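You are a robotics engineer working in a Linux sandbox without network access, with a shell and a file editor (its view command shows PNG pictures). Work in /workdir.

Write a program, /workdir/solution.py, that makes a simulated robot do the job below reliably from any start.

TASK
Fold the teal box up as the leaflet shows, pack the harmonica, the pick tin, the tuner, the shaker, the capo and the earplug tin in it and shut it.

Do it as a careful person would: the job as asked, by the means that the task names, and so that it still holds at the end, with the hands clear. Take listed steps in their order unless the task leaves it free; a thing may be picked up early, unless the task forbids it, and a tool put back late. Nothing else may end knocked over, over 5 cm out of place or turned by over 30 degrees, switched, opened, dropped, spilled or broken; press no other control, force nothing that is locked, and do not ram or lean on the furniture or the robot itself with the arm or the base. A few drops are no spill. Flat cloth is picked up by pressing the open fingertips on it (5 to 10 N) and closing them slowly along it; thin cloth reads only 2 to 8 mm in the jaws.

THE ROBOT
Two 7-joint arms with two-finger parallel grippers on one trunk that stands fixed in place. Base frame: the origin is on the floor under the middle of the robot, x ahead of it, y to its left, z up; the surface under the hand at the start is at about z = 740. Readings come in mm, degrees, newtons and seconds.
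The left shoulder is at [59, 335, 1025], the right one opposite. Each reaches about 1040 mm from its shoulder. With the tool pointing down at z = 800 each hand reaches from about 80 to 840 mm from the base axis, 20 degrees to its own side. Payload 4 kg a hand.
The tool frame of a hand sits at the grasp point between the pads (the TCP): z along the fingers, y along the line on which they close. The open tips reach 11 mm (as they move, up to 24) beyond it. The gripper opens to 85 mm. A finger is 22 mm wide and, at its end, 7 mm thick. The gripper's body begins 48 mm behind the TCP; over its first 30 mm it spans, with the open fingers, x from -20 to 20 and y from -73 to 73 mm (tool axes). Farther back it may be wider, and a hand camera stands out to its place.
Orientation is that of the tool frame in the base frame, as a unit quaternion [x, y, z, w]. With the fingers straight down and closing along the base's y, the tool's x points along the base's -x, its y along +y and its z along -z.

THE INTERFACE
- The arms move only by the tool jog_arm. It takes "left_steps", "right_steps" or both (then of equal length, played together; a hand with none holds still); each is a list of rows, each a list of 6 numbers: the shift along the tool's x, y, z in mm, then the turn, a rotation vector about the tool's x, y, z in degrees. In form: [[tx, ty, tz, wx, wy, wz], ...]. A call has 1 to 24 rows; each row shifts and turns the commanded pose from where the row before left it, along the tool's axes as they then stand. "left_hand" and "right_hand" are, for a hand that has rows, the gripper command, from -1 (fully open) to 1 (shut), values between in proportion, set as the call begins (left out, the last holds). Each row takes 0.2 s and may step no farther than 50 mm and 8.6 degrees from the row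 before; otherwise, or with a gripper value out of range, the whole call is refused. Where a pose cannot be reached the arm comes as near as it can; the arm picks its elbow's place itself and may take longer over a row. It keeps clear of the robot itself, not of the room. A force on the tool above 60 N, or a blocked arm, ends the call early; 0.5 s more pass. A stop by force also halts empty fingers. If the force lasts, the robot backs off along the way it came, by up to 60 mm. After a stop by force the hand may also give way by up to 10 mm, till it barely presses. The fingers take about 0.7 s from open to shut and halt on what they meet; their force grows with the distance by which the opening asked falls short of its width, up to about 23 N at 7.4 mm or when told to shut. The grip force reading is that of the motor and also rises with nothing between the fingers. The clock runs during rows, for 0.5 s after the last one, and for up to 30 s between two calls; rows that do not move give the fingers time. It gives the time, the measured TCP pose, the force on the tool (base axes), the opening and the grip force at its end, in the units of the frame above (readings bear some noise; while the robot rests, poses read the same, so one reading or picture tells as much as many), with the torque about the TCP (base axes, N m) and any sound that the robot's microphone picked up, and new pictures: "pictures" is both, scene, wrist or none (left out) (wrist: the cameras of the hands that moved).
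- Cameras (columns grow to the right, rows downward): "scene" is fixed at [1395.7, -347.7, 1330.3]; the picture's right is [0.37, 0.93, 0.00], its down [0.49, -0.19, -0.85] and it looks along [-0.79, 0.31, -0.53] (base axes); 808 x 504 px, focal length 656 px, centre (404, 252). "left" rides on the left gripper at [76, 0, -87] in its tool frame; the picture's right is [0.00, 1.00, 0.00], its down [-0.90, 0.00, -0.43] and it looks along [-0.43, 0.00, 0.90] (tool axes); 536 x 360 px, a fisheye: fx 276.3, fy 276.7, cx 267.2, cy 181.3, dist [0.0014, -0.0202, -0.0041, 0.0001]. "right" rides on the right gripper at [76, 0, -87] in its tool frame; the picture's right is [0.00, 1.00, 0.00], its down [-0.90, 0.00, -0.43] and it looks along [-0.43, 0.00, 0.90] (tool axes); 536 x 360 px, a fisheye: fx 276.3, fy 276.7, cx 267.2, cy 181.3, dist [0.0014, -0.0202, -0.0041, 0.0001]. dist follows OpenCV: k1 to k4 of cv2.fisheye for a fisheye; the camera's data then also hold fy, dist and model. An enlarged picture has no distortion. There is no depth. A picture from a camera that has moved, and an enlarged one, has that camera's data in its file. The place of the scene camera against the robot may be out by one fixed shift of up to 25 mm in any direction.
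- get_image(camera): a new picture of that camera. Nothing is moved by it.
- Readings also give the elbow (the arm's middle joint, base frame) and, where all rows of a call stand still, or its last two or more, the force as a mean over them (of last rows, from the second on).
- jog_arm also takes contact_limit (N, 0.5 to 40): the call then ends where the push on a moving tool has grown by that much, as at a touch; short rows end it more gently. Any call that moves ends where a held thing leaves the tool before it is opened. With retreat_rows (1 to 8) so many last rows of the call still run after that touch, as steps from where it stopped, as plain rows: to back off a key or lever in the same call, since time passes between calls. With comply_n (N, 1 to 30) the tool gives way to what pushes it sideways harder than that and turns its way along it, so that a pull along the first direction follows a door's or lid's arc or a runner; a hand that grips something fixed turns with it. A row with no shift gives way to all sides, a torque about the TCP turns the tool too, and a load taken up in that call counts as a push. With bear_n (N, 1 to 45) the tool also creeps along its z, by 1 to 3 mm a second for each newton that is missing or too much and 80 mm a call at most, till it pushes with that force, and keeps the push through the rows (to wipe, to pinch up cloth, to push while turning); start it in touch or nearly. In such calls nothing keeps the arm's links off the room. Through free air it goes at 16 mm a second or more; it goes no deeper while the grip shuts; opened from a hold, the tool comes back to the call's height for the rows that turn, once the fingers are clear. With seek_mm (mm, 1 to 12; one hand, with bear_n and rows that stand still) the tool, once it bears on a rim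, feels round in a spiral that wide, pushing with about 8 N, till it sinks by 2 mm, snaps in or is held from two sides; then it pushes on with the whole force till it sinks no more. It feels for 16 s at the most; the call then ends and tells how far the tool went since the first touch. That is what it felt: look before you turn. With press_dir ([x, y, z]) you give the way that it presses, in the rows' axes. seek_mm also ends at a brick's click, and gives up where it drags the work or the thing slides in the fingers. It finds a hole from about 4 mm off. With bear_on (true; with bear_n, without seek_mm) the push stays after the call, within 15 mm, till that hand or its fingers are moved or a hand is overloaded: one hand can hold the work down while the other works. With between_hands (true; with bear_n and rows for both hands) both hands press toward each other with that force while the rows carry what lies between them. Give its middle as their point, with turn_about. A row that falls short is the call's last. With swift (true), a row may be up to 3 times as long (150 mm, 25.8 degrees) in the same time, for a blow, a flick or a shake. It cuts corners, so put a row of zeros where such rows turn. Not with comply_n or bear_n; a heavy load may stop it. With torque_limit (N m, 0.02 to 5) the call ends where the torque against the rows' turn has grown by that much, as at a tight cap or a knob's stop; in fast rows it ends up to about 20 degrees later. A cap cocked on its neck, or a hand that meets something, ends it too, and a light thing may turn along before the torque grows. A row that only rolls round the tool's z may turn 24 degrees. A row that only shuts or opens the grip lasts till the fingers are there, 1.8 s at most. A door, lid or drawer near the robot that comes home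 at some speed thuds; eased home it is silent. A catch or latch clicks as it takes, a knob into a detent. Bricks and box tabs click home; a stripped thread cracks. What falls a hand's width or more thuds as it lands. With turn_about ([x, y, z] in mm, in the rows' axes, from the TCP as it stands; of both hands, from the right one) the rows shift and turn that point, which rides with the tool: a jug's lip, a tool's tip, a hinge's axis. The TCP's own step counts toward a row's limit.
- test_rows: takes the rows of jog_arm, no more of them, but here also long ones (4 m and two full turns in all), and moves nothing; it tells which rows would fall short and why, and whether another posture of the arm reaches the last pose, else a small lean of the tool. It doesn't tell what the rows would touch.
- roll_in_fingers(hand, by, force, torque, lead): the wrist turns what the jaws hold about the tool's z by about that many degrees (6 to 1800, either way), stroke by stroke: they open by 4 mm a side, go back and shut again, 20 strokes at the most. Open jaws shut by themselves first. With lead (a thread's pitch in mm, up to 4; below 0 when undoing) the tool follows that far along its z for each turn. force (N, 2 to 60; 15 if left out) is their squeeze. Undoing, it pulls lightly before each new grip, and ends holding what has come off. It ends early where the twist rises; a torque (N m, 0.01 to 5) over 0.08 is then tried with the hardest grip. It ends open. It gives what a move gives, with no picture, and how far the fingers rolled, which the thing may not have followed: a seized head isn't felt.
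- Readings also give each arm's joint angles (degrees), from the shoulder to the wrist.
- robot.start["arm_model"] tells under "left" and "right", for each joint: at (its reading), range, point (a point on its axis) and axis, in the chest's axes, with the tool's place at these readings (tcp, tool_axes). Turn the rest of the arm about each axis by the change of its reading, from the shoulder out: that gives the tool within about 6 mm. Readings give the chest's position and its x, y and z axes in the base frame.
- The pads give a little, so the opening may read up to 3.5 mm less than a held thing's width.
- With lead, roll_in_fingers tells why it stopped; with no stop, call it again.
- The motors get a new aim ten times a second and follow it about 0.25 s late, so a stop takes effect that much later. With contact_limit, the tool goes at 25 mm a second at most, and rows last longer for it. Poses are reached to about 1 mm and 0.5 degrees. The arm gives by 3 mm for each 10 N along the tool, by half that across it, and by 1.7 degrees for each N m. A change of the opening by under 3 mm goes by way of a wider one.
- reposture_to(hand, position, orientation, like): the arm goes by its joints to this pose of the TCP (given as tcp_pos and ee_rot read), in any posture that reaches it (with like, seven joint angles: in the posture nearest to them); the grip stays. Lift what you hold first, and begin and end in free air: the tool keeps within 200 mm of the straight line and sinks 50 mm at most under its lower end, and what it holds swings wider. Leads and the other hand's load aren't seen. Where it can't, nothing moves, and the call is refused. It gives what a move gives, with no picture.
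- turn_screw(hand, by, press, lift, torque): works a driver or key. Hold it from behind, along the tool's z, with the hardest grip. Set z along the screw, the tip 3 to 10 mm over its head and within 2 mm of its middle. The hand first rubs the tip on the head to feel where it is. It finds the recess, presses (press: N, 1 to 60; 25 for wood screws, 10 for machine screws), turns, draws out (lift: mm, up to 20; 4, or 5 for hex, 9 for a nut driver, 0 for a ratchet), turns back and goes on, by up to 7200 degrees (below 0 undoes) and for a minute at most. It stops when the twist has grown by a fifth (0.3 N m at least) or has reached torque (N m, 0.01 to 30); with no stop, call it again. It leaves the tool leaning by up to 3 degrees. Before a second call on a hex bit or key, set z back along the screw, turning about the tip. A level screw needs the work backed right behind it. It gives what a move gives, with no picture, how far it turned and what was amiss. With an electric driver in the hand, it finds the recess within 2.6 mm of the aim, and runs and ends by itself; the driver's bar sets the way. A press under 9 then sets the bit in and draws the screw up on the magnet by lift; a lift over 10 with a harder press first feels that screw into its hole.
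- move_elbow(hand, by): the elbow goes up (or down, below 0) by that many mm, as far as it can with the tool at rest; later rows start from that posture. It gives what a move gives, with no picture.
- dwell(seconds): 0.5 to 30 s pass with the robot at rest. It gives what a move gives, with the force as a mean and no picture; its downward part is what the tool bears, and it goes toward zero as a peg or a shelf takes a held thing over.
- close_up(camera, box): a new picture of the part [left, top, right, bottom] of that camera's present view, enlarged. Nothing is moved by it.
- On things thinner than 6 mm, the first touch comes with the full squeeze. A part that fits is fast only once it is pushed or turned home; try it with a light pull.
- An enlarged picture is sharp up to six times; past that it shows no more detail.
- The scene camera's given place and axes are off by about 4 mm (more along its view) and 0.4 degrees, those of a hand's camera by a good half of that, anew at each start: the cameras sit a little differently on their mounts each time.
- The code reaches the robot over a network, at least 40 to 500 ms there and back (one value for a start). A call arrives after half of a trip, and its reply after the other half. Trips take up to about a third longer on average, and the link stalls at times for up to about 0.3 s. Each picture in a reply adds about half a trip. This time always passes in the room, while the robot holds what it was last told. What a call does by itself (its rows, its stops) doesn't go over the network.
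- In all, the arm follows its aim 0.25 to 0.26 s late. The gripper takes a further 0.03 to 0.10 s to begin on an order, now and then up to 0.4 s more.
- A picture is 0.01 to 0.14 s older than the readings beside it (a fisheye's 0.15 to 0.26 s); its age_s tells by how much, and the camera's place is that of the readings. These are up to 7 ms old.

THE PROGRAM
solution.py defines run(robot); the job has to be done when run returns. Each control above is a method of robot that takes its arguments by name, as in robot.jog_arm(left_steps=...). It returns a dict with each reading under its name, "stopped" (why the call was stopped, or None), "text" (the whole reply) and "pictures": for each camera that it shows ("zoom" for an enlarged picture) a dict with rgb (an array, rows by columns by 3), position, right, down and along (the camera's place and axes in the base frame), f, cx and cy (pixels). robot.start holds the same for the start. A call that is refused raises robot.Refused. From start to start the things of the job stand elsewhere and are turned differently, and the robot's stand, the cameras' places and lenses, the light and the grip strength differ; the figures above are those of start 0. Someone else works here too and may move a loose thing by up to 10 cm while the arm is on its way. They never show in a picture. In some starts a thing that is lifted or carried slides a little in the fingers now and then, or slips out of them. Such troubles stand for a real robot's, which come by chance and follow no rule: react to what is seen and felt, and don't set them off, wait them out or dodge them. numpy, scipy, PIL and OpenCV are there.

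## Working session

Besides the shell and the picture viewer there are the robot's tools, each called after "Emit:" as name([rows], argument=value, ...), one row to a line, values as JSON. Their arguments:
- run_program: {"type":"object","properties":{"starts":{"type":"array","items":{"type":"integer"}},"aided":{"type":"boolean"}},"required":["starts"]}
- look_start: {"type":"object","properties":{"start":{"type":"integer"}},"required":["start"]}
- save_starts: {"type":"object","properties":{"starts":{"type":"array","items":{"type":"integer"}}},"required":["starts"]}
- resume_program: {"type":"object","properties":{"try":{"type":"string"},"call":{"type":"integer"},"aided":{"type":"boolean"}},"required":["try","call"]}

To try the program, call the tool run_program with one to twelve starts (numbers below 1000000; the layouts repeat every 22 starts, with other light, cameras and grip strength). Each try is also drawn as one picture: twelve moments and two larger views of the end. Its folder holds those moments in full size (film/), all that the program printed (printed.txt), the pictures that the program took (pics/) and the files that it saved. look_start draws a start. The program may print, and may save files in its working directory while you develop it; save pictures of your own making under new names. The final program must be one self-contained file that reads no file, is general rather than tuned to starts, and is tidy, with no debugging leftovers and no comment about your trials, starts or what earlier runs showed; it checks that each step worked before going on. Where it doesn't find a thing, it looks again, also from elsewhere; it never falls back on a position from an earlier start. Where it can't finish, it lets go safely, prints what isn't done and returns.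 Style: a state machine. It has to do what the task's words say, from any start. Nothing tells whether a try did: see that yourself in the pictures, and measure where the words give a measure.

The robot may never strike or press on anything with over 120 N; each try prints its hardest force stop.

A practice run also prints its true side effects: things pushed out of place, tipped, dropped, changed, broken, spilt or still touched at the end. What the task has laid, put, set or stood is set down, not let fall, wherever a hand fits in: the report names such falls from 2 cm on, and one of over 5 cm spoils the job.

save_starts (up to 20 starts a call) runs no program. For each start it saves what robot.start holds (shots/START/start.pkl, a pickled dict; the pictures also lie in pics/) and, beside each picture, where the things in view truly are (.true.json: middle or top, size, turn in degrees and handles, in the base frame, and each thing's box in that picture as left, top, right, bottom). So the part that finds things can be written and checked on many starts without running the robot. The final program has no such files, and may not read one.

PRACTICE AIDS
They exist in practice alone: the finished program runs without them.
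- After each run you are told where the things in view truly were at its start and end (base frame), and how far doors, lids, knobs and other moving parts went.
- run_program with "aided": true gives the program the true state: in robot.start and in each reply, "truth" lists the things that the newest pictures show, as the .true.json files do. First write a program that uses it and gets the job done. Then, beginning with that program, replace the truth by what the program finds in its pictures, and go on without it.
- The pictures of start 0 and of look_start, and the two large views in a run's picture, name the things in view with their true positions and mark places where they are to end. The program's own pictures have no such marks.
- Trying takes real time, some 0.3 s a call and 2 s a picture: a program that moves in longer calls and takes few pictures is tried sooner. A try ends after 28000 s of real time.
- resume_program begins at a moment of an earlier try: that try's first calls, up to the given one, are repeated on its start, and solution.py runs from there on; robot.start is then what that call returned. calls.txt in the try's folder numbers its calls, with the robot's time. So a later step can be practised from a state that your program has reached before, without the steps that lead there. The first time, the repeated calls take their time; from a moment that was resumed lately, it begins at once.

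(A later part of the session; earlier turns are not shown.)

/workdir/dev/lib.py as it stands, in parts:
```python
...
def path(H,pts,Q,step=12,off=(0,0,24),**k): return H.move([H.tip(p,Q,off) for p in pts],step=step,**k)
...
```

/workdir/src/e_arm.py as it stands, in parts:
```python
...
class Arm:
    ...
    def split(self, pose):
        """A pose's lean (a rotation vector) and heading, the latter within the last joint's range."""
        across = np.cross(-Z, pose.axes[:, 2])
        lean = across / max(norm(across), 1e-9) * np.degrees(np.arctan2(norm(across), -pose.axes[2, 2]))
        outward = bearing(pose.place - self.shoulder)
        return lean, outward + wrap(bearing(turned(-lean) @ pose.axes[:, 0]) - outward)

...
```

Emit:
run_program(starts=[186,187,188,189,190,191,214,193,194,195,196,197])

```text
start 186: the program ran to its end; ended at 1096 s after 607 calls; force stops 0; side effects: none; picture: runs/052_start186/film.png
truly, at the start (base frame, mm): teal box middle [634.0, -27.0, 741.0], turned -1.0 degrees; harmonica middle [404.0, 104.0, 750.0], turned -72.0 degrees; teal box inside top [634.0, -25.0, 743.0], turned -1.0 degrees; pick tin middle [376.0, -171.0, 748.0], turned 158.0 degrees; tuner middle [420.0, -96.0, 751.0], turned -96.0 degrees; shaker middle [838.0, -102.0, 750.0], turned 127.0 degrees; capo middle [933.0, 16.0, 749.0], turned -45.0 degrees; earplug tin middle [774.0, -201.0, 749.0], turned -9.0 degrees; teal box left lid wing middle [527.0, 163.0, 741.0], turned to 0.0 degrees (shut 90.0, open 0.0); teal box left back ear middle [515.0, 70.0, 741.0], turned to 0.0 degrees (shut 90.0, open 0.0); teal box lid middle [637.0, 158.0, 741.0], turned to -0.0 degrees (shut 90.0, open 0.0); teal box back wall middle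 [635.0, 68.0, 741.0], turned to -0.0 degrees (shut 90.0, open 0.0); teal box left side middle [513.0, -25.0, 741.0], turned to 0.0 degrees (shut 90.0, open 0.0); teal box lid flap middle [638.0, 244.0, 741.0], turned to 0.0 degrees (shut 90.0, open 0.0); teal box inner wall middle [631.0, -176.0, 741.0], turned to 0.0 degrees (shut 90.0, open 0.0); teal box left front ear middle [512.0, -122.0, 741.0], turned to -0.0 degrees (shut 90.0, open 0.0)
truly, at the end (base frame, mm): teal box middle [539.0, -89.0, 741.0], turned 1.0 degrees; teal box wall top middle [540.0, -157.0, 789.0], turned to 89.9 degrees (shut 90.0, open 0.0); teal box front wall middle [540.0, -160.0, 765.0], turned to 89.4 degrees (shut 90.0, open 0.0); teal box inner wall middle [540.0, -153.0, 765.0], turned to 89.2 degrees (shut 90.0, open 0.0); teal box lid flap middle [540.0, -149.0, 768.0], turned to 86.2 degrees (shut 90.0, open 0.0); teal box back wall middle [538.0, -16.0, 765.0], turned to 87.4 degrees (shut 90.0, open 0.0); teal box lid middle [539.0, -81.0, 788.0], turned to 93.4 degrees (shut 90.0, open 0.0); teal box right lid wing middle [630.0, -82.0, 770.0], turned to 94.7 degrees (shut 90.0, open 0.0); teal box left side middle [442.0, -90.0, 765.0], turned to 89.3 degrees (shut 90.0, open 0.0); teal box right side middle [636.0, -87.0, 765.0], turned to 89.3 degrees (shut 90.0, open 0.0); leaflet middle [650.0, 387.0, 873.0], turned -1.0 degrees
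truly, parts that move: teal box left lid wing turns from 90 (shut) to 0 (open) degrees: 0 at the start, 0 to 161.1 on the way, 91.1 at the end; teal box left back ear turns from 90 (shut) to 0 (open) degrees: 0 at the start, -18.8 to 155 on the way, 89.4 at the end; teal box lid turns from 90 (shut) to 0 (open) degrees: -0 at the start, -0.7 to 93.4 on the way, 93.4 at the end; teal box back wall turns from 90 (shut) to 0 (open) degrees: -0 at the start, -0.2 to 90.5 on the way, 87.4 at the end; teal box left side turns from 90 (shut) to 0 (open) degrees: 0 at the start, 0 to 142.9 on the way, 89.3 at the end; teal box lid flap turns from 90 (shut) to 0 (open) degrees: 0 at the start, 0 to 106 on the way, 86.2 at the end; teal box inner wall turns from 90 (shut) to 0 (open) degrees: 0 at the start, 0 to 109.7 on the way, 89.2 at the end; teal box left front ear turns from 90 (shut) to 0 (open) degrees: -0 at the start, -18.8 to 155.7 on the way, 89.6 at the end
The box is folded, packed and shut.

start 187: the program ran to its end; ended at 1068 s after 630 calls; force stops 0; side effects: none; picture: runs/052_start187/film.png
truly, at the start (base frame, mm): teal box middle [632.0, 52.0, 741.0], turned 3.0 degrees; harmonica middle [325.0, 12.0, 750.0], turned -35.0 degrees; teal box inside top [632.0, 54.0, 743.0], turned 3.0 degrees; pick tin middle [320.0, 129.0, 748.0], turned 162.0 degrees; tuner middle [428.0, 175.0, 751.0], turned -66.0 degrees; shaker middle [989.0, 7.0, 750.0], turned -178.0 degrees; capo middle [815.0, 147.0, 749.0], turned -59.0 degrees; earplug tin middle [905.0, -47.0, 749.0], turned -176.0 degrees; leaflet middle [592.0, 480.0, 873.0], turned 5.0 degrees; teal box lid flap middle [617.0, 322.0, 741.0], turned to 0.0 degrees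 (shut 90.0, open 0.0); teal box left lid wing middle [512.0, 234.0, 741.0], turned to 0.0 degrees (shut 90.0, open 0.0); teal box lid middle [621.0, 237.0, 741.0], turned to -0.0 degrees (shut 90.0, open 0.0); teal box left back ear middle [507.0, 140.0, 741.0], turned to 0.0 degrees (shut 90.0, open 0.0); teal box back wall middle [626.0, 147.0, 741.0], turned to -0.0 degrees (shut 90.0, open 0.0); teal box right lid wing middle [731.0, 246.0, 741.0], turned to 0.0 degrees (shut 90.0, open 0.0); teal box left front ear middle [517.0, -52.0, 741.0], turned to -0.0 degrees (shut 90.0, open 0.0)
truly, at the end (base frame, mm): teal box middle [505.0, 9.0, 741.0], turned 0.0 degrees; teal box wall top middle [505.0, -59.0, 789.0], turned to 90.0 degrees (shut 90.0, open 0.0); teal box back wall middle [504.0, 82.0, 765.0], turned to 87.4 degrees (shut 90.0, open 0.0); teal box front wall middle [505.0, -62.0, 765.0], turned to 89.4 degrees (shut 90.0, open 0.0); teal box inner wall middle [505.0, -55.0, 765.0], turned to 89.1 degrees (shut 90.0, open 0.0); teal box lid flap middle [505.0, -51.0, 766.0], turned to 85.8 degrees (shut 90.0, open 0.0); teal box left front ear middle [437.0, -59.0, 765.0], turned to 89.6 degrees (shut 90.0, open 0.0); teal box lid middle [505.0, 16.0, 787.0], turned to 93.9 degrees (shut 90.0, open 0.0); teal box right lid wing middle [595.0, 14.0, 769.0], turned to 94.0 degrees (shut 90.0, open 0.0); teal box left lid wing middle [412.0, 14.0, 769.0], turned to 89.0 degrees (shut 90.0, open 0.0); teal box left side middle [408.0, 9.0, 765.0], turned to 89.4 degrees (shut 90.0, open 0.0); teal box right side middle [601.0, 10.0, 765.0], turned to 89.4 degrees (shut 90.0, open 0.0); leaflet middle [592.0, 480.0, 873.0], turned 5.0 degrees
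truly, parts that move: teal box lid flap turns from 90 (shut) to 0 (open) degrees: 0 at the start, 0 to 109.4 on the way, 85.8 at the end; teal box left lid wing turns from 90 (shut) to 0 (open) degrees: 0 at the start, 0 to 156.8 on the way, 89 at the end; teal box lid turns from 90 (shut) to 0 (open) degrees: -0 at the start, -0.4 to 93.9 on the way, 93.9 at the end; teal box left back ear turns from 90 (shut) to 0 (open) degrees: 0 at the start, -23.4 to 157.2 on the way, 89.4 at the end; teal box back wall turns from 90 (shut) to 0 (open) degrees: -0 at the start, -0.2 to 90.5 on the way, 87.4 at the end; teal box right lid wing turns from 90 (shut) to 0 (open) degrees: 0 at the start, 0 to 170.7 on the way, 94 at the end; teal box left front ear turns from 90 (shut) to 0 (open) degrees: -0 at the start, -23.4 to 155.8 on the way, 89.6 at the end; teal box right back ear turns from 90 (shut) to 0 (open) degrees: 0 at the start, -21.4 to 157.4 on the way, 89.4 at the end
The box is folded, packed and shut.

start 188: the program ran to its end; ended at 1060 s after 632 calls; force stops 0; side effects: none; picture: runs/052_start188/film.png
truly, at the start (base frame, mm): teal box middle [637.0, 42.0, 741.0], turned -15.0 degrees; harmonica middle [390.0, 99.0, 750.0], turned -14.0 degrees; teal box inside top [638.0, 43.0, 743.0], turned -15.0 degrees; pick tin middle [342.0, 205.0, 748.0], turned -10.0 degrees; tuner middle [362.0, 2.0, 751.0], turned -19.0 degrees; shaker middle [961.0, -7.0, 750.0], turned 65.0 degrees; capo middle [909.0, 290.0, 749.0], turned -81.0 degrees; earplug tin middle [852.0, 55.0, 749.0], turned 93.0 degrees; teal box left lid wing middle [581.0, 252.0, 741.0], turned to 0.0 degrees (shut 90.0, open 0.0); teal box left back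 ear middle [547.0, 165.0, 741.0], turned to 0.0 degrees (shut 90.0, open 0.0); leaflet middle [627.0, 495.0, 873.0], turned 0.0 degrees; teal box left front ear middle [496.0, -21.0, 741.0], turned to -0.0 degrees (shut 90.0, open 0.0); teal box inner wall middle [598.0, -102.0, 741.0], turned to -0.0 degrees (shut 90.0, open 0.0); teal box wall top middle [605.0, -76.0, 741.0], turned to -0.0 degrees (shut 90.0, open 0.0); teal box front wall middle [612.0, -50.0, 741.0], turned to -0.0 degrees (shut 90.0, open 0.0); teal box left side middle [521.0, 73.0, 741.0], turned to 0.0 degrees (shut 90.0, open 0.0)
truly, at the end (base frame, mm): teal box middle [510.0, 1.0, 741.0], turned -4.0 degrees; teal box wall top middle [505.0, -67.0, 789.0], turned to 88.7 degrees (shut 90.0, open 0.0); teal box front wall middle [505.0, -70.0, 765.0], turned to 89.4 degrees (shut 90.0, open 0.0); teal box lid flap middle [505.0, -59.0, 769.0], turned to 86.9 degrees (shut 90.0, open 0.0); teal box inner wall middle [505.0, -63.0, 766.0], turned to 90.4 degrees (shut 90.0, open 0.0); teal box back wall middle [515.0, 74.0, 765.0], turned to 87.3 degrees (shut 90.0, open 0.0); teal box right back ear middle [585.0, 64.0, 765.0], turned to 89.4 degrees (shut 90.0, open 0.0); teal box lid middle [510.0, 8.0, 788.0], turned to 92.7 degrees (shut 90.0, open 0.0); teal box right lid wing middle [600.0, -1.0, 771.0], turned to 95.3 degrees (shut 90.0, open 0.0); teal box right side middle [606.0, -6.0, 765.0], turned to 89.2 degrees (shut 90.0, open 0.0); teal box left side middle [413.0, 8.0, 765.0], turned to 89.2 degrees (shut 90.0, open 0.0); leaflet middle [627.0, 495.0, 873.0], turned 0.0 degrees
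truly, parts that move: teal box left lid wing turns from 90 (shut) to 0 (open) degrees: 0 at the start, 0 to 160.2 on the way, 90.5 at the end; teal box left back ear turns from 90 (shut) to 0 (open) degrees: 0 at the start, -21.6 to 154.4 on the way, 89.4 at the end; teal box left front ear turns from 90 (shut) to 0 (open) degrees: -0 at the start, -21.6 to 154.9 on the way, 89.6 at the end; teal box inner wall turns from 90 (shut) to 0 (open) degrees: -0 at the start, -2.4 to 110.4 on the way, 90.4 at the end; teal box wall top turns from 90 (shut) to 0 (open) degrees: -0 at the start, -1.7 to 89.5 on the way, 88.7 at the end; teal box front wall turns from 90 (shut) to 0 (open) degrees: -0 at the start, -0 to 90.5 on the way, 89.4 at the end; teal box left side turns from 90 (shut) to 0 (open) degrees: 0 at the start, 0 to 143.9 on the way, 89.2 at the end; teal box lid turns from 90 (shut) to 0 (open) degrees: -0 at the start, -0.3 to 92.7 on the way, 92.7 at the end
The box is folded, packed and shut.

start 189: the program ran to its end; ended at 883 s after 591 calls; force stops 0; side effects: none; picture: runs/052_start189/film.png
truly, at the start (base frame, mm): teal box middle [622.0, 21.0, 741.0], turned 4.0 degrees; harmonica middle [346.0, 84.0, 750.0], turned 119.0 degrees; teal box inside top [622.0, 23.0, 743.0], turned 4.0 degrees; pick tin middle [312.0, -47.0, 748.0], turned -67.0 degrees; tuner middle [318.0, 294.0, 751.0], turned -128.0 degrees; shaker middle [839.0, -38.0, 750.0], turned -62.0 degrees; capo middle [749.0, 335.0, 749.0], turned 26.0 degrees; earplug tin middle [941.0, 105.0, 749.0], turned -74.0 degrees; teal box left front ear middle [509.0, -85.0, 741.0], turned to -0.0 degrees (shut 90.0, open 0.0); teal box inner wall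 middle [633.0, -127.0, 741.0], turned to -0.0 degrees (shut 90.0, open 0.0); teal box wall top middle [631.0, -101.0, 741.0], turned to -0.0 degrees (shut 90.0, open 0.0); teal box front wall middle [629.0, -74.0, 741.0], turned to -0.0 degrees (shut 90.0, open 0.0); teal box left side middle [502.0, 12.0, 741.0], turned to 0.0 degrees (shut 90.0, open 0.0); teal box left lid wing middle [498.0, 201.0, 741.0], turned to 0.0 degrees (shut 90.0, open 0.0); leaflet middle [622.0, 479.0, 873.0], turned 1.0 degrees; teal box lid flap middle [602.0, 291.0, 741.0], turned to 0.0 degrees (shut 90.0, open 0.0)
truly, at the end (base frame, mm): teal box middle [512.0, 9.0, 741.0], turned 3.0 degrees; teal box wall top middle [516.0, -59.0, 789.0], turned to 89.9 degrees (shut 90.0, open 0.0); teal box front wall middle [516.0, -63.0, 765.0], turned to 89.4 degrees (shut 90.0, open 0.0); teal box inner wall middle [515.0, -56.0, 765.0], turned to 89.3 degrees (shut 90.0, open 0.0); teal box lid flap middle [515.0, -51.0, 768.0], turned to 86.4 degrees (shut 90.0, open 0.0); teal box back wall middle [507.0, 82.0, 765.0], turned to 87.4 degrees (shut 90.0, open 0.0); teal box right front ear middle [583.0, -55.0, 765.0], turned to 89.6 degrees (shut 90.0, open 0.0); teal box lid middle [511.0, 16.0, 788.0], turned to 93.2 degrees (shut 90.0, open 0.0); teal box right lid wing middle [602.0, 19.0, 770.0], turned to 95.3 degrees (shut 90.0, open 0.0); teal box left side middle [415.0, 3.0, 765.0], turned to 89.3 degrees (shut 90.0, open 0.0); teal box right side middle [608.0, 15.0, 765.0], turned to 89.3 degrees (shut 90.0, open 0.0); leaflet middle [622.0, 479.0, 873.0], turned 1.0 degrees
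truly, parts that move: teal box left front ear turns from 90 (shut) to 0 (open) degrees: -0 at the start, -11.7 to 155.8 on the way, 89.6 at the end; teal box inner wall turns from 90 (shut) to 0 (open) degrees: -0 at the start, -0.9 to 109.3 on the way, 89.3 at the end; teal box wall top turns from 90 (shut) to 0 (open) degrees: -0 at the start, -0.4 to 90.3 on the way, 89.9 at the end; teal box front wall turns from 90 (shut) to 0 (open) degrees: -0 at the start, -0.2 to 90.5 on the way, 89.4 at the end; teal box left side turns from 90 (shut) to 0 (open) degrees: 0 at the start, 0 to 140.1 on the way, 89.3 at the end; teal box left lid wing turns from 90 (shut) to 0 (open) degrees: 0 at the start, 0 to 165.2 on the way, 93.3 at the end; teal box lid flap turns from 90 (shut) to 0 (open) degrees: 0 at the start, 0 to 103.2 on the way, 86.4 at the end; teal box lid turns from 90 (shut) to 0 (open) degrees: -0 at the start, -0.6 to 93.2 on the way, 93.2 at the end
The box is folded, packed and shut.

start 190: the program ran to its end; ended at 1049 s after 651 calls; force stops 0; side effects: none; picture: runs/052_start190/film.png
truly, at the start (base frame, mm): teal box middle [599.0, 60.0, 741.0], turned -3.0 degrees; harmonica middle [368.0, -46.0, 750.0], turned -27.0 degrees; teal box inside top [599.0, 62.0, 743.0], turned -3.0 degrees; pick tin middle [429.0, 232.0, 748.0], turned 140.0 degrees; tuner middle [323.0, 208.0, 751.0], turned -42.0 degrees; shaker middle [822.0, -63.0, 750.0], turned 85.0 degrees; capo middle [1002.0, 127.0, 749.0], turned -38.0 degrees; earplug tin middle [798.0, 9.0, 749.0], turned 3.0 degrees; teal box inner wall middle [591.0, -88.0, 741.0], turned to 0.0 degrees (shut 90.0, open 0.0); teal box wall top middle [592.0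, -62.0, 741.0], turned to -0.0 degrees (shut 90.0, open 0.0); teal box front wall middle [594.0, -35.0, 741.0], turned to -0.0 degrees (shut 90.0, open 0.0); teal box left front ear middle [474.0, -30.0, 741.0], turned to -0.0 degrees (shut 90.0, open 0.0); teal box left side middle [479.0, 67.0, 741.0], turned to 0.0 degrees (shut 90.0, open 0.0); teal box right front ear middle [713.0, -44.0, 741.0], turned to -0.0 degrees (shut 90.0, open 0.0); teal box left lid wing middle [500.0, 254.0, 741.0], turned to 0.0 degrees (shut 90.0, open 0.0); teal box left back ear middle [485.0, 161.0, 741.0], turned to 0.0 degrees (shut 90.0, open 0.0)
truly, at the end (base frame, mm): teal box middle [513.0, 13.0, 741.0], turned -10.0 degrees; teal box wall top middle [501.0, -55.0, 789.0], turned to 89.8 degrees (shut 90.0, open 0.0); teal box front wall middle [500.0, -58.0, 765.0], turned to 89.4 degrees (shut 90.0, open 0.0); teal box inner wall middle [501.0, -51.0, 765.0], turned to 89.4 degrees (shut 90.0, open 0.0); teal box lid flap middle [502.0, -47.0, 768.0], turned to 86.5 degrees (shut 90.0, open 0.0); teal box back wall middle [526.0, 84.0, 765.0], turned to 87.3 degrees (shut 90.0, open 0.0); teal box right front ear middle [567.0, -67.0, 765.0], turned to 89.6 degrees (shut 90.0, open 0.0); teal box right back ear middle [595.0, 67.0, 765.0], turned to 89.4 degrees (shut 90.0, open 0.0); teal box lid middle [515.0, 20.0, 788.0], turned to 93.1 degrees (shut 90.0, open 0.0); teal box right lid wing middle [603.0, 1.0, 770.0], turned to 95.5 degrees (shut 90.0, open 0.0); teal box right side middle [608.0, -5.0, 765.0], turned to 89.3 degrees (shut 90.0, open 0.0); teal box left side middle [418.0, 30.0, 765.0], turned to 89.3 degrees (shut 90.0, open 0.0); leaflet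 middle [635.0, 488.0, 873.0], turned 3.0 degrees
truly, parts that move: teal box inner wall turns from 90 (shut) to 0 (open) degrees: 0 at the start, -0.1 to 109.8 on the way, 89.4 at the end; teal box wall top turns from 90 (shut) to 0 (open) degrees: -0 at the start, -0 to 90.2 on the way, 89.8 at the end; teal box front wall turns from 90 (shut) to 0 (open) degrees: -0 at the start, -0.1 to 90.5 on the way, 89.4 at the end; teal box left front ear turns from 90 (shut) to 0 (open) degrees: -0 at the start, -21.4 to 157.4 on the way, 90.3 at the end; teal box left side turns from 90 (shut) to 0 (open) degrees: 0 at the start, 0 to 143.8 on the way, 89.3 at the end; teal box right front ear turns from 90 (shut) to 0 (open) degrees: -0 at the start, -24.1 to 153.7 on the way, 89.6 at the end; teal box left lid wing turns from 90 (shut) to 0 (open) degrees: 0 at the start, 0 to 159.9 on the way, 90.3 at the end; teal box left back ear turns from 90 (shut) to 0 (open) degrees: 0 at the start, -21.4 to 154.5 on the way, 89.4 at the end
Trying to pack the things: the right hand stopped in row 13 (right hand): the held thing left the tool; the commanded pose is now the measured one.
The box is folded, packed and shut.

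start 191: the program ran to its end; ended at 893 s after 585 calls; force stops 0; side effects: none; picture: runs/052_start191/film.png
truly, at the start (base frame, mm): teal box middle [597.0, -31.0, 741.0], turned 1.0 degrees; harmonica middle [401.0, -110.0, 750.0], turned -147.0 degrees; teal box inside top [597.0, -29.0, 743.0], turned 1.0 degrees; pick tin middle [403.0, 183.0, 748.0], turned 57.0 degrees; tuner middle [309.0, 62.0, 751.0], turned 46.0 degrees; shaker middle [915.0, -162.0, 750.0], turned -36.0 degrees; capo middle [785.0, -151.0, 749.0], turned -84.0 degrees; earplug tin middle [841.0, 172.0, 749.0], turned 46.0 degrees; teal box left front ear middle [478.0, -130.0, 741.0], turned to -0.0 degrees (shut 90.0, open 0.0); teal box inner wall middle [599.0, -180.0, 741.0], turned to 0.0 degrees (shut 90.0, open 0.0); teal box wall top middle [598.0, -153.0, 741.0], turned to -0.0 degrees (shut 90.0, open 0.0); teal box front wall middle [598.0, -126.0, 741.0], turned to -0.0 degrees (shut 90.0, open 0.0); teal box left lid wing middle [485.0, 156.0, 741.0], turned to 0.0 degrees (shut 90.0, open 0.0); leaflet middle [636.0, 386.0, 873.0], turned 0.0 degrees; teal box lid flap middle [594.0, 240.0, 741.0], turned to 0.0 degrees (shut 90.0, open 0.0); teal box left side middle [477.0, -32.0, 741.0], turned to 0.0 degrees (shut 90.0, open 0.0)
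truly, at the end (base frame, mm): teal box middle [536.0, -81.0, 741.0], turned -1.0 degrees; teal box wall top middle [534.0, -150.0, 789.0], turned to 90.3 degrees (shut 90.0, open 0.0); teal box front wall middle [534.0, -153.0, 765.0], turned to 89.4 degrees (shut 90.0, open 0.0); teal box inner wall middle [534.0, -146.0, 765.0], turned to 88.8 degrees (shut 90.0, open 0.0); teal box lid flap middle [534.0, -142.0, 768.0], turned to 86.5 degrees (shut 90.0, open 0.0); teal box back wall middle [537.0, -9.0, 765.0], turned to 87.3 degrees (shut 90.0, open 0.0); teal box right front ear middle [602.0, -151.0, 765.0], turned to 89.6 degrees (shut 90.0, open 0.0); teal box right back ear middle [607.0, -14.0, 765.0], turned to 89.4 degrees (shut 90.0, open 0.0); teal box lid middle [536.0, -74.0, 788.0], turned to 93.1 degrees (shut 90.0, open 0.0); teal box right lid wing middle [626.0, -79.0, 770.0], turned to 94.3 degrees (shut 90.0, open 0.0); teal box left side middle [439.0, -80.0, 765.0], turned to 89.4 degrees (shut 90.0, open 0.0); teal box right side middle [632.0, -83.0, 765.0], turned to 89.4 degrees (shut 90.0, open 0.0); leaflet middle [636.0, 386.0, 873.0], turned 0.0 degrees
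truly, parts that move: teal box left front ear turns from 90 (shut) to 0 (open) degrees: -0 at the start, -19.8 to 157.8 on the way, 89.6 at the end; teal box inner wall turns from 90 (shut) to 0 (open) degrees: 0 at the start, -0.1 to 109.2 on the way, 88.8 at the end; teal box wall top turns from 90 (shut) to 0 (open) degrees: -0 at the start, -0 to 96.4 on the way, 90.3 at the end; teal box front wall turns from 90 (shut) to 0 (open) degrees: -0 at the start, -0.2 to 90.5 on the way, 89.4 at the end; teal box left lid wing turns from 90 (shut) to 0 (open) degrees: 0 at the start, 0 to 159.7 on the way, 90.2 at the end; teal box lid flap turns from 90 (shut) to 0 (open) degrees: 0 at the start, 0 to 102.9 on the way, 86.5 at the end; teal box left side turns from 90 (shut) to 0 (open) degrees: 0 at the start, 0 to 143.2 on the way, 89.4 at the end; teal box lid turns from 90 (shut) to 0 (open) degrees: -0 at the start, -0.4 to 93.1 on the way, 93.1 at the end
The box is folded, packed and shut.

start 214: the program ran to its end; ended at 1103 s after 625 calls; force stops 0; side effects: none; picture: runs/052_start214/film.png
truly, at the start (base frame, mm): teal box middle [643.0, -226.0, 741.0], turned -10.0 degrees; harmonica middle [444.0, -102.0, 750.0], turned -113.0 degrees; teal box inside top [643.0, -224.0, 743.0], turned -10.0 degrees; pick tin middle [488.0, 27.0, 748.0], turned -172.0 degrees; tuner middle [372.0, 3.0, 751.0], turned -56.0 degrees; shaker middle [839.0, -527.0, 750.0], turned -47.0 degrees; capo middle [929.0, -343.0, 749.0], turned 60.0 degrees; earplug tin middle [884.0, -156.0, 749.0], turned 106.0 degrees; teal box left lid wing middle [567.0, -22.0, 741.0], turned to 0.0 degrees (shut 90.0, open 0.0); teal box lid flap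 middle [689.0, 41.0, 741.0], turned to 0.0 degrees (shut 90.0, open 0.0); teal box left front ear middle [508.0, -301.0, 741.0], turned to -0.0 degrees (shut 90.0, open 0.0); teal box lid middle [675.0, -43.0, 741.0], turned to -0.0 degrees (shut 90.0, open 0.0); teal box left back ear middle [541.0, -112.0, 741.0], turned to 0.0 degrees (shut 90.0, open 0.0); teal box left side middle [525.0, -205.0, 741.0], turned to 0.0 degrees (shut 90.0, open 0.0); teal box inner wall middle [618.0, -372.0, 741.0], turned to 0.0 degrees (shut 90.0, open 0.0); teal box wall top middle [622.0, -346.0, 741.0], turned to -0.0 degrees (shut 90.0, open 0.0)
truly, at the end (base frame, mm): teal box middle [532.0, -170.0, 741.0], turned 1.0 degrees; teal box wall top middle [533.0, -239.0, 789.0], turned to 90.2 degrees (shut 90.0, open 0.0); teal box front wall middle [533.0, -242.0, 765.0], turned to 89.4 degrees (shut 90.0, open 0.0); teal box inner wall middle [533.0, -235.0, 765.0], turned to 88.9 degrees (shut 90.0, open 0.0); teal box lid flap middle [533.0, -230.0, 768.0], turned to 86.5 degrees (shut 90.0, open 0.0); teal box back wall middle [531.0, -97.0, 765.0], turned to 87.3 degrees (shut 90.0, open 0.0); teal box right front ear middle [601.0, -237.0, 765.0], turned to 89.6 degrees (shut 90.0, open 0.0); teal box lid middle [532.0, -163.0, 788.0], turned to 93.0 degrees (shut 90.0, open 0.0); teal box right lid wing middle [622.0, -164.0, 770.0], turned to 94.7 degrees (shut 90.0, open 0.0); teal box left side middle [435.0, -172.0, 765.0], turned to 89.3 degrees (shut 90.0, open 0.0); teal box right side middle [629.0, -168.0, 765.0], turned to 89.3 degrees (shut 90.0, open 0.0); leaflet middle [932.0, 116.0, 873.0], turned -46.0 degrees
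truly, parts that move: teal box left lid wing turns from 90 (shut) to 0 (open) degrees: 0 at the start, 0 to 161.4 on the way, 91.4 at the end; teal box lid flap turns from 90 (shut) to 0 (open) degrees: 0 at the start, 0 to 107.2 on the way, 86.5 at the end; teal box left front ear turns from 90 (shut) to 0 (open) degrees: -0 at the start, -18 to 156.2 on the way, 89.6 at the end; teal box lid turns from 90 (shut) to 0 (open) degrees: -0 at the start, -0.6 to 93 on the way, 93 at the end; teal box left back ear turns from 90 (shut) to 0 (open) degrees: 0 at the start, -18 to 155.9 on the way, 89.4 at the end; teal box left side turns from 90 (shut) to 0 (open) degrees: 0 at the start, 0 to 142.6 on the way, 89.3 at the end; teal box inner wall turns from 90 (shut) to 0 (open) degrees: 0 at the start, 0 to 108.8 on the way, 88.9 at the end; teal box wall top turns from 90 (shut) to 0 (open) degrees: -0 at the start, -0 to 95.6 on the way, 90.2 at the end
The box is folded, packed and shut.

start 193: the program ran to its end; ended at 1008 s after 654 calls; force stops 0; side effects: none; picture: runs/052_start193/film.png
truly, at the start (base frame, mm): teal box middle [605.0, -15.0, 741.0], turned -12.0 degrees; harmonica middle [389.0, -132.0, 750.0], turned 62.0 degrees; teal box inside top [605.0, -13.0, 743.0], turned -12.0 degrees; pick tin middle [310.0, -48.0, 748.0], turned 1.0 degrees; tuner middle [384.0, 137.0, 751.0], turned -14.0 degrees; shaker middle [972.0, 162.0, 750.0], turned -118.0 degrees; capo middle [883.0, 173.0, 749.0], turned 72.0 degrees; earplug tin middle [870.0, -5.0, 749.0], turned 19.0 degrees; teal box inner wall middle [573.0, -160.0, 741.0], turned to 0.0 degrees (shut 90.0, open 0.0); teal box wall top middle [579.0, -134.0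, 741.0], turned to -0.0 degrees (shut 90.0, open 0.0); teal box front wall middle [585.0, -108.0, 741.0], turned to -0.0 degrees (shut 90.0, open 0.0); teal box left front ear middle [467.0, -85.0, 741.0], turned to -0.0 degrees (shut 90.0, open 0.0); teal box right front ear middle [701.0, -135.0, 741.0], turned to -0.0 degrees (shut 90.0, open 0.0); teal box left side middle [487.0, 10.0, 741.0], turned to 0.0 degrees (shut 90.0, open 0.0); teal box right side middle [722.0, -40.0, 741.0], turned to 0.0 degrees (shut 90.0, open 0.0); teal box left lid wing middle [537.0, 192.0, 741.0], turned to 0.0 degrees (shut 90.0, open 0.0)
truly, at the end (base frame, mm): teal box middle [539.0, -88.0, 741.0], turned -5.0 degrees; teal box wall top middle [533.0, -156.0, 789.0], turned to 89.9 degrees (shut 90.0, open 0.0); teal box front wall middle [533.0, -159.0, 765.0], turned to 89.4 degrees (shut 90.0, open 0.0); teal box lid flap middle [534.0, -148.0, 771.0], turned to 87.5 degrees (shut 90.0, open 0.0); teal box inner wall middle [533.0, -152.0, 765.0], turned to 89.2 degrees (shut 90.0, open 0.0); teal box back wall middle [545.0, -15.0, 765.0], turned to 87.3 degrees (shut 90.0, open 0.0); teal box right back ear middle [615.0, -25.0, 765.0], turned to 89.4 degrees (shut 90.0, open 0.0); teal box lid middle [539.0, -80.0, 789.0], turned to 92.0 degrees (shut 90.0, open 0.0); teal box right lid wing middle [629.0, -91.0, 772.0], turned to 95.2 degrees (shut 90.0, open 0.0); teal box left lid wing middle [447.0, -76.0, 772.0], turned to 88.7 degrees (shut 90.0, open 0.0); teal box right side middle [635.0, -96.0, 765.0], turned to 89.3 degrees (shut 90.0, open 0.0); teal box left side middle [442.0, -80.0, 765.0], turned to 89.3 degrees (shut 90.0, open 0.0); leaflet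 middle [624.0, 378.0, 873.0], turned -1.0 degrees
truly, parts that move: teal box inner wall turns from 90 (shut) to 0 (open) degrees: 0 at the start, -0.1 to 108.6 on the way, 89.2 at the end; teal box wall top turns from 90 (shut) to 0 (open) degrees: -0 at the start, -0 to 96.6 on the way, 89.9 at the end; teal box front wall turns from 90 (shut) to 0 (open) degrees: -0 at the start, -0.1 to 90.6 on the way, 89.4 at the end; teal box left front ear turns from 90 (shut) to 0 (open) degrees: -0 at the start, -23.3 to 156.4 on the way, 90 at the end; teal box right front ear turns from 90 (shut) to 0 (open) degrees: -0 at the start, -23 to 156.3 on the way, 89.6 at the end; teal box left side turns from 90 (shut) to 0 (open) degrees: 0 at the start, 0 to 144.5 on the way, 89.3 at the end; teal box right side turns from 90 (shut) to 0 (open) degrees: 0 at the start, 0 to 144.4 on the way, 89.3 at the end; teal box left lid wing turns from 90 (shut) to 0 (open) degrees: 0 at the start, 0 to 159.9 on the way, 88.7 at the end
Trying to pack the things: the shaker met something on its way down.
The box is folded, packed and shut.

start 194: the program ran to its end; ended at 927 s after 577 calls; force stops 0; side effects: none; picture: runs/052_start194/film.png
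truly, at the start (base frame, mm): teal box middle [557.0, -62.0, 741.0], turned -3.0 degrees; harmonica middle [372.0, -41.0, 750.0], turned -104.0 degrees; teal box inside top [558.0, -60.0, 743.0], turned -3.0 degrees; pick tin middle [318.0, 99.0, 748.0], turned 35.0 degrees; tuner middle [295.0, -132.0, 751.0], turned 33.0 degrees; shaker middle [763.0, -50.0, 750.0], turned 158.0 degrees; capo middle [811.0, 105.0, 749.0], turned -2.0 degrees; earplug tin middle [945.0, -66.0, 749.0], turned -115.0 degrees; leaflet middle [573.0, 376.0, 873.0], turned 0.0 degrees; teal box lid flap middle [572.0, 208.0, 741.0], turned to 0.0 degrees (shut 90.0, open 0.0); teal box left lid wing middle [458.0, 132.0, 741.0], turned to 0.0 degrees (shut 90.0, open 0.0); teal box lid middle [568.0, 123.0, 741.0], turned to -0.0 degrees (shut 90.0, open 0.0); teal box inner wall middle [549.0, -210.0, 741.0], turned to -0.0 degrees (shut 90.0, open 0.0); teal box wall top middle [551.0, -184.0, 741.0], turned to -0.0 degrees (shut 90.0, open 0.0); teal box left front ear middle [432.0, -153.0, 741.0], turned to -0.0 degrees (shut 90.0, open 0.0); teal box front wall middle [552.0, -157.0, 741.0], turned to -0.0 degrees (shut 90.0, open 0.0)
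truly, at the end (base frame, mm): teal box middle [536.0, -87.0, 741.0], turned -5.0 degrees; teal box wall top middle [530.0, -156.0, 789.0], turned to 89.8 degrees (shut 90.0, open 0.0); teal box front wall middle [530.0, -159.0, 765.0], turned to 89.4 degrees (shut 90.0, open 0.0); teal box lid flap middle [531.0, -147.0, 769.0], turned to 86.7 degrees (shut 90.0, open 0.0); teal box inner wall middle [531.0, -152.0, 765.0], turned to 89.4 degrees (shut 90.0, open 0.0); teal box back wall middle [543.0, -15.0, 765.0], turned to 87.3 degrees (shut 90.0, open 0.0); teal box right front ear middle [598.0, -161.0, 765.0], turned to 89.6 degrees (shut 90.0, open 0.0); teal box left front ear middle [463.0, -149.0, 765.0], turned to 89.6 degrees (shut 90.0, open 0.0); teal box right back ear middle [612.0, -25.0, 765.0], turned to 89.4 degrees (shut 90.0, open 0.0); teal box lid middle [537.0, -80.0, 788.0], turned to 92.9 degrees (shut 90.0, open 0.0); teal box right lid wing middle [627.0, -91.0, 771.0], turned to 95.0 degrees (shut 90.0, open 0.0); teal box left lid wing middle [445.0, -75.0, 770.0], turned to 89.1 degrees (shut 90.0, open 0.0); teal box right side middle [633.0, -96.0, 765.0], turned to 89.3 degrees (shut 90.0, open 0.0); teal box left side middle [440.0, -79.0, 765.0], turned to 89.3 degrees (shut 90.0, open 0.0); leaflet middle [573.0, 376.0, 873.0], turned 0.0 degrees
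truly, parts that move: teal box lid flap turns from 90 (shut) to 0 (open) degrees: 0 at the start, 0 to 106.3 on the way, 86.7 at the end; teal box left lid wing turns from 90 (shut) to 0 (open) degrees: 0 at the start, 0 to 160.1 on the way, 89.1 at the end; teal box lid turns from 90 (shut) to 0 (open) degrees: -0 at the start, -0.4 to 92.9 on the way, 92.9 at the end; teal box inner wall turns from 90 (shut) to 0 (open) degrees: -0 at the start, -1 to 109.1 on the way, 89.4 at the end; teal box wall top turns from 90 (shut) to 0 (open) degrees: -0 at the start, -0.5 to 90.5 on the way, 89.8 at the end; teal box left front ear turns from 90 (shut) to 0 (open) degrees: -0 at the start, -21 to 154.8 on the way, 89.6 at the end; teal box front wall turns from 90 (shut) to 0 (open) degrees: -0 at the start, -0.2 to 90.6 on the way, 89.4 at the end; teal box left back ear turns from 90 (shut) to 0 (open) degrees: 0 at the start, -21 to 154.4 on the way, 89.4 at the end
The box is folded, packed and shut.

start 195: the program ran to its end; ended at 988 s after 660 calls; force stops 0; side effects: none; picture: runs/052_start195/film.png
truly, at the start (base frame, mm): teal box middle [569.0, -30.0, 741.0], turned -14.0 degrees; harmonica middle [315.0, -121.0, 750.0], turned -10.0 degrees; teal box inside top [569.0, -28.0, 743.0], turned -14.0 degrees; pick tin middle [335.0, 191.0, 748.0], turned 82.0 degrees; tuner middle [329.0, 73.0, 751.0], turned -8.0 degrees; shaker middle [753.0, -117.0, 750.0], turned 168.0 degrees; capo middle [846.0, -171.0, 749.0], turned -92.0 degrees; earplug tin middle [778.0, -187.0, 749.0], turned 123.0 degrees; leaflet middle [565.0, 384.0, 873.0], turned 0.0 degrees; teal box inner wall middle [533.0, -174.0, 741.0], turned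 to 0.0 degrees (shut 90.0, open 0.0); teal box wall top middle [540.0, -148.0, 741.0], turned to -0.0 degrees (shut 90.0, open 0.0); teal box left lid wing middle [507.0, 179.0, 741.0], turned to 0.0 degrees (shut 90.0, open 0.0); teal box front wall middle [546.0, -122.0, 741.0], turned to -0.0 degrees (shut 90.0, open 0.0); teal box left front ear middle [429.0, -96.0, 741.0], turned to -0.0 degrees (shut 90.0, open 0.0); teal box left back ear middle [475.0, 91.0, 741.0], turned to 0.0 degrees (shut 90.0, open 0.0); teal box lid middle [613.0, 150.0, 741.0], turned to -0.0 degrees (shut 90.0, open 0.0)
truly, at the end (base frame, mm): teal box middle [541.0, -84.0, 741.0], turned -2.0 degrees; teal box wall top middle [538.0, -152.0, 789.0], turned to 90.5 degrees (shut 90.0, open 0.0); teal box front wall middle [538.0, -155.0, 765.0], turned to 89.4 degrees (shut 90.0, open 0.0); teal box lid flap middle [539.0, -144.0, 770.0], turned to 87.2 degrees (shut 90.0, open 0.0); teal box inner wall middle [539.0, -148.0, 765.0], turned to 88.6 degrees (shut 90.0, open 0.0); teal box back wall middle [543.0, -11.0, 765.0], turned to 87.3 degrees (shut 90.0, open 0.0); teal box right front ear middle [606.0, -154.0, 765.0], turned to 89.6 degrees (shut 90.0, open 0.0); teal box right back ear middle [613.0, -17.0, 765.0], turned to 89.4 degrees (shut 90.0, open 0.0); teal box lid middle [541.0, -76.0, 789.0], turned to 92.3 degrees (shut 90.0, open 0.0); teal box right lid wing middle [631.0, -82.0, 771.0], turned to 94.7 degrees (shut 90.0, open 0.0); teal box right side middle [638.0, -87.0, 765.0], turned to 89.4 degrees (shut 90.0, open 0.0); teal box left side middle [444.0, -80.0, 765.0], turned to 89.3 degrees (shut 90.0, open 0.0); leaflet middle [565.0, 384.0,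 873.0], turned 0.0 degrees
truly, parts that move: teal box inner wall turns from 90 (shut) to 0 (open) degrees: 0 at the start, -0.6 to 109.1 on the way, 88.6 at the end; teal box wall top turns from 90 (shut) to 0 (open) degrees: -0 at the start, -0.1 to 96.4 on the way, 90.5 at the end; teal box left lid wing turns from 90 (shut) to 0 (open) degrees: 0 at the start, 0 to 160.3 on the way, 90.5 at the end; teal box front wall turns from 90 (shut) to 0 (open) degrees: -0 at the start, -0.2 to 90.5 on the way, 89.4 at the end; teal box left front ear turns from 90 (shut) to 0 (open) degrees: -0 at the start, -18.2 to 155.6 on the way, 89.7 at the end; teal box left back ear turns from 90 (shut) to 0 (open) degrees: 0 at the start, -18.2 to 155.9 on the way, 89.4 at the end; teal box lid turns from 90 (shut) to 0 (open) degrees: -0 at the start, -0.6 to 92.3 on the way, 92.3 at the end; teal box lid flap turns from 90 (shut) to 0 (open) degrees: 0 at the start, 0 to 102.7 on the way, 87.2 at the end
Trying to pack the things: the tuner met something on its way down.
Trying to pack the things: the tuner met something on its way down.
The box is folded, packed and shut.

start 196: the program ran to its end; ended at 943 s after 627 calls; force stops 0; side effects: none; picture: runs/052_start196/film.png
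truly, at the start (base frame, mm): teal box middle [638.0, -26.0, 741.0], turned 7.0 degrees; harmonica middle [354.0, -148.0, 750.0], turned -60.0 degrees; teal box inside top [638.0, -24.0, 743.0], turned 7.0 degrees; pick tin middle [416.0, -6.0, 748.0], turned -67.0 degrees; tuner middle [293.0, -18.0, 751.0], turned -180.0 degrees; shaker middle [922.0, -41.0, 750.0], turned -173.0 degrees; capo middle [898.0, 100.0, 749.0], turned 112.0 degrees; earplug tin middle [985.0, 68.0, 749.0], turned -12.0 degrees; teal box left front ear middle [530.0, -136.0, 741.0], turned to -0.0 degrees (shut 90.0, open 0.0); teal box inner wall middle [655.0, -173.0, 741.0], turned to 0.0 degrees (shut 90.0, open 0.0); teal box wall top middle [652.0, -147.0, 741.0], turned to -0.0 degrees (shut 90.0, open 0.0); teal box left side middle [519.0, -39.0, 741.0], turned to 0.0 degrees (shut 90.0, open 0.0); teal box front wall middle [649.0, -120.0, 741.0], turned to -0.0 degrees (shut 90.0, open 0.0); leaflet middle [630.0, 386.0, 873.0], turned 0.0 degrees; teal box left lid wing middle [508.0, 149.0, 741.0], turned to 0.0 degrees (shut 90.0, open 0.0); teal box lid flap middle [608.0, 244.0, 741.0], turned to 0.0 degrees (shut 90.0, open 0.0)
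truly, at the end (base frame, mm): teal box middle [544.0, -78.0, 741.0], turned 2.0 degrees; teal box wall top middle [546.0, -147.0, 788.0], turned to 90.8 degrees (shut 90.0, open 0.0); teal box front wall middle [546.0, -150.0, 765.0], turned to 89.4 degrees (shut 90.0, open 0.0); teal box back wall middle [542.0, -5.0, 765.0], turned to 87.4 degrees (shut 90.0, open 0.0); teal box inner wall middle [546.0, -143.0, 765.0], turned to 88.4 degrees (shut 90.0, open 0.0); teal box lid flap middle [546.0, -138.0, 767.0], turned to 85.9 degrees (shut 90.0, open 0.0); teal box lid middle [544.0, -71.0, 787.0], turned to 93.7 degrees (shut 90.0, open 0.0); teal box right lid wing middle [635.0, -71.0, 769.0], turned to 95.2 degrees (shut 90.0, open 0.0); teal box left side middle [448.0, -81.0, 765.0], turned to 89.4 degrees (shut 90.0, open 0.0); teal box right side middle [641.0, -75.0, 765.0], turned to 89.4 degrees (shut 90.0, open 0.0); leaflet middle [630.0, 386.0, 873.0], turned 0.0 degrees
truly, parts that move: teal box left front ear turns from 90 (shut) to 0 (open) degrees: -0 at the start, -24.8 to 155.8 on the way, 89.6 at the end; teal box inner wall turns from 90 (shut) to 0 (open) degrees: 0 at the start, -0.2 to 108.4 on the way, 88.4 at the end; teal box wall top turns from 90 (shut) to 0 (open) degrees: -0 at the start, -0 to 96.6 on the way, 90.8 at the end; teal box left side turns from 90 (shut) to 0 (open) degrees: 0 at the start, 0 to 145 on the way, 89.4 at the end; teal box front wall turns from 90 (shut) to 0 (open) degrees: -0 at the start, -0.1 to 90.5 on the way, 89.4 at the end; teal box left lid wing turns from 90 (shut) to 0 (open) degrees: 0 at the start, 0 to 168.8 on the way, 95.7 at the end; teal box lid flap turns from 90 (shut) to 0 (open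) degrees: 0 at the start, 0 to 107.9 on the way, 85.9 at the end; teal box lid turns from 90 (shut) to 0 (open) degrees: -0 at the start, -0.5 to 93.7 on the way, 93.7 at the end
The box is folded, packed and shut.

start 197: the program ran to its end; ended at 918 s after 595 calls; force stops 0; side effects: none; picture: runs/052_start197/film.png
truly, at the start (base frame, mm): teal box middle [596.0, -74.0, 741.0], turned -2.0 degrees; harmonica middle [404.0, -174.0, 750.0], turned -13.0 degrees; teal box inside top [597.0, -72.0, 743.0], turned -2.0 degrees; pick tin middle [406.0, -12.0, 748.0], turned 119.0 degrees; tuner middle [304.0, -135.0, 751.0], turned -66.0 degrees; shaker middle [856.0, -95.0, 750.0], turned -12.0 degrees; capo middle [809.0, 38.0, 749.0], turned 106.0 degrees; earplug tin middle [892.0, 62.0, 749.0], turned 32.0 degrees; leaflet middle [570.0, 391.0, 873.0], turned -2.0 degrees; teal box inner wall middle [590.0, -223.0, 741.0], turned to -0.0 degrees (shut 90.0, open 0.0); teal box wall top middle [592.0, -196.0, 741.0], turned to -0.0 degrees (shut 90.0, open 0.0); teal box left lid wing middle [494.0, 118.0, 741.0], turned to 0.0 degrees (shut 90.0, open 0.0); teal box lid flap middle [607.0, 196.0, 741.0], turned to 0.0 degrees (shut 90.0, open 0.0); teal box front wall middle [593.0, -169.0, 741.0], turned to -0.0 degrees (shut 90.0, open 0.0); teal box left front ear middle [473.0, -167.0, 741.0], turned to -0.0 degrees (shut 90.0, open 0.0); teal box lid middle [604.0, 111.0, 741.0], turned to -0.0 degrees (shut 90.0, open 0.0)
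truly, at the end (base frame, mm): teal box middle [535.0, -91.0, 741.0], turned -1.0 degrees; harmonica middle [469.0, -90.0, 753.0], turned -91.0 degrees; teal box wall top middle [534.0, -159.0, 788.0], turned to 90.8 degrees (shut 90.0, open 0.0); teal box front wall middle [534.0, -162.0, 765.0], turned to 89.4 degrees (shut 90.0, open 0.0); teal box lid flap middle [534.0, -151.0, 769.0], turned to 86.7 degrees (shut 90.0, open 0.0); teal box inner wall middle [534.0, -155.0, 765.0], turned to 88.3 degrees (shut 90.0, open 0.0); teal box back wall middle [536.0, -18.0, 765.0], turned to 87.3 degrees (shut 90.0, open 0.0); teal box left front ear middle [466.0, -158.0, 765.0], turned to 89.6 degrees (shut 90.0, open 0.0); teal box right back ear middle [606.0, -23.0, 765.0], turned to 89.4 degrees (shut 90.0, open 0.0); teal box lid middle [535.0, -84.0, 788.0], turned to 92.8 degrees (shut 90.0, open 0.0); teal box right lid wing middle [625.0, -87.0, 771.0], turned to 94.9 degrees (shut 90.0, open 0.0); teal box left lid wing middle [443.0, -85.0, 771.0], turned to 90.4 degrees (shut 90.0, open 0.0); teal box right side middle [631.0, -92.0, 765.0], turned to 89.4 degrees (shut 90.0, open 0.0); teal box left side middle [438.0, -89.0, 765.0], turned to 89.4 degrees (shut 90.0, open 0.0); leaflet middle [570.0, 391.0, 873.0], turned -2.0 degrees
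truly, parts that move: teal box inner wall turns from 90 (shut) to 0 (open) degrees: -0 at the start, -0.4 to 108.6 on the way, 88.3 at the end; teal box wall top turns from 90 (shut) to 0 (open) degrees: -0 at the start, -0 to 96.6 on the way, 90.8 at the end; teal box left lid wing turns from 90 (shut) to 0 (open) degrees: 0 at the start, 0 to 160 on the way, 90.4 at the end; teal box lid flap turns from 90 (shut) to 0 (open) degrees: 0 at the start, 0 to 106.5 on the way, 86.7 at the end; teal box front wall turns from 90 (shut) to 0 (open) degrees: -0 at the start, -0.1 to 90.5 on the way, 89.4 at the end; teal box left front ear turns from 90 (shut) to 0 (open) degrees: -0 at the start, -21.8 to 155.7 on the way, 89.6 at the end; teal box lid turns from 90 (shut) to 0 (open) degrees: -0 at the start, -0.5 to 92.8 on the way, 92.8 at the end; teal box left back ear turns from 90 (shut) to 0 (open) degrees: 0 at the start, -21.7 to 156 on the way, 89.4 at the end
The box is folded, packed and shut.
```

```bash
cd /workdir; cat dev/pm.py; ls runs/052_start195/pics | tail -24 | tr '\n' ' '; grep -n -i -E "touch|contact" runs/052_start195/calls.txt | tail -5 | cut -c1-200; tail -3 runs/052_start195/calls.txt | cut -c1-200
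```

```text
"""pm.py RUNDIR t0 t1 [cols] [every] [w]: montage of the program's pictures between two times"""
import sys,glob,cv2,numpy as np,os
d='/workdir/runs/'+sys.argv[1]; t0,t1=map(float,sys.argv[2:4]); cols=int(sys.argv[4]) if len(sys.argv)>4 else 4; ev=int(sys.argv[5]) if len(sys.argv)>5 else 1; W=int(sys.argv[6]) if len(sys.argv)>6 else 400
calls=[l.split() for l in open(d+'/calls.txt') if l.split()[-1] in('get_image','close_up')]
pics=sorted([p for p in glob.glob(d+'/pics/*.png') if not os.path.basename(p).startswith('000')],key=lambda p:int(os.path.basename(p).split('_')[0]))
print(len(calls),len(pics)); T=[]
for c,p in [(c,p) for c,p in zip(calls,pics) if t0<=float(c[1])<=t1][::ev]:
    im=cv2.resize(cv2.imread(p),(W,W*2//3),interpolation=cv2.INTER_AREA); cv2.putText(im,f'#{c[0]} {c[1]}s {os.path.basename(p)[:-4]}',(3,14),0,.45,(0,255,255),1); T.append(im)
while len(T)%cols: T.append(T[0]*0)
cv2.imwrite('/workdir/pics/m.png',np.vstack([np.hstack(T[i:i+cols]) for i in range(0,len(T),cols)]));print(len(T))
672_zoom.json 672_zoom.png 673_left.json 673_left.png 674_right.json 674_right.png 682_zoom.json 682_zoom.png 683_left.json 683_left.png 684_right.json 684_right.png 693_zoom.json 693_zoom.png 694_left.json 694_left.png 695_right.json 695_right.png 711_zoom.json 711_zoom.png 712_left.json 712_left.png 713_right.json 713_right.png 658 987.8 s close_up
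659 988.0 s get_image
660 988.2 s get_image
```

```bash
cd /workdir; cat > dev/pk.py <<'E'
"""pk.py RUN : the last lone 'right' picture (packing check) and the last picture of each try"""
import sys,glob,cv2,numpy as np,os
T=[]
for d in sorted(glob.glob(f'/workdir/runs/{sys.argv[1]}_*')):
    pics=sorted([p for p in glob.glob(d+'/pics/*.png') if not os.path.basename(p).startswith('000')],key=lambda p:int(os.path.basename(p).split('_')[0]))
    num=lambda p:int(os.path.basename(p).split('_')[0])
    lone=[p for q,p in zip(pics,pics[1:]) if 'right' in p and not('left' in q and num(p)-num(q)==1)][-1]
    a=cv2.imread(lone)[20:270,150:390];a=cv2.resize(a,(250,250));cv2.putText(a,d.split('start')[1],(3,16),0,.55,(0,255,255),2)
    T.append(np.vstack([a,cv2.resize(cv2.imread(pics[-1]),(250,168),interpolation=cv2.INTER_AREA)]))
while len(T)%6: T.append(T[0]*0)
cv2.imwrite('/workdir/pics/m.png',np.vstack([np.hstack(T[i:i+6]) for i in range(0,len(T),6)]))
E
python dev/pk.py 052
```

```text
(no output)
```

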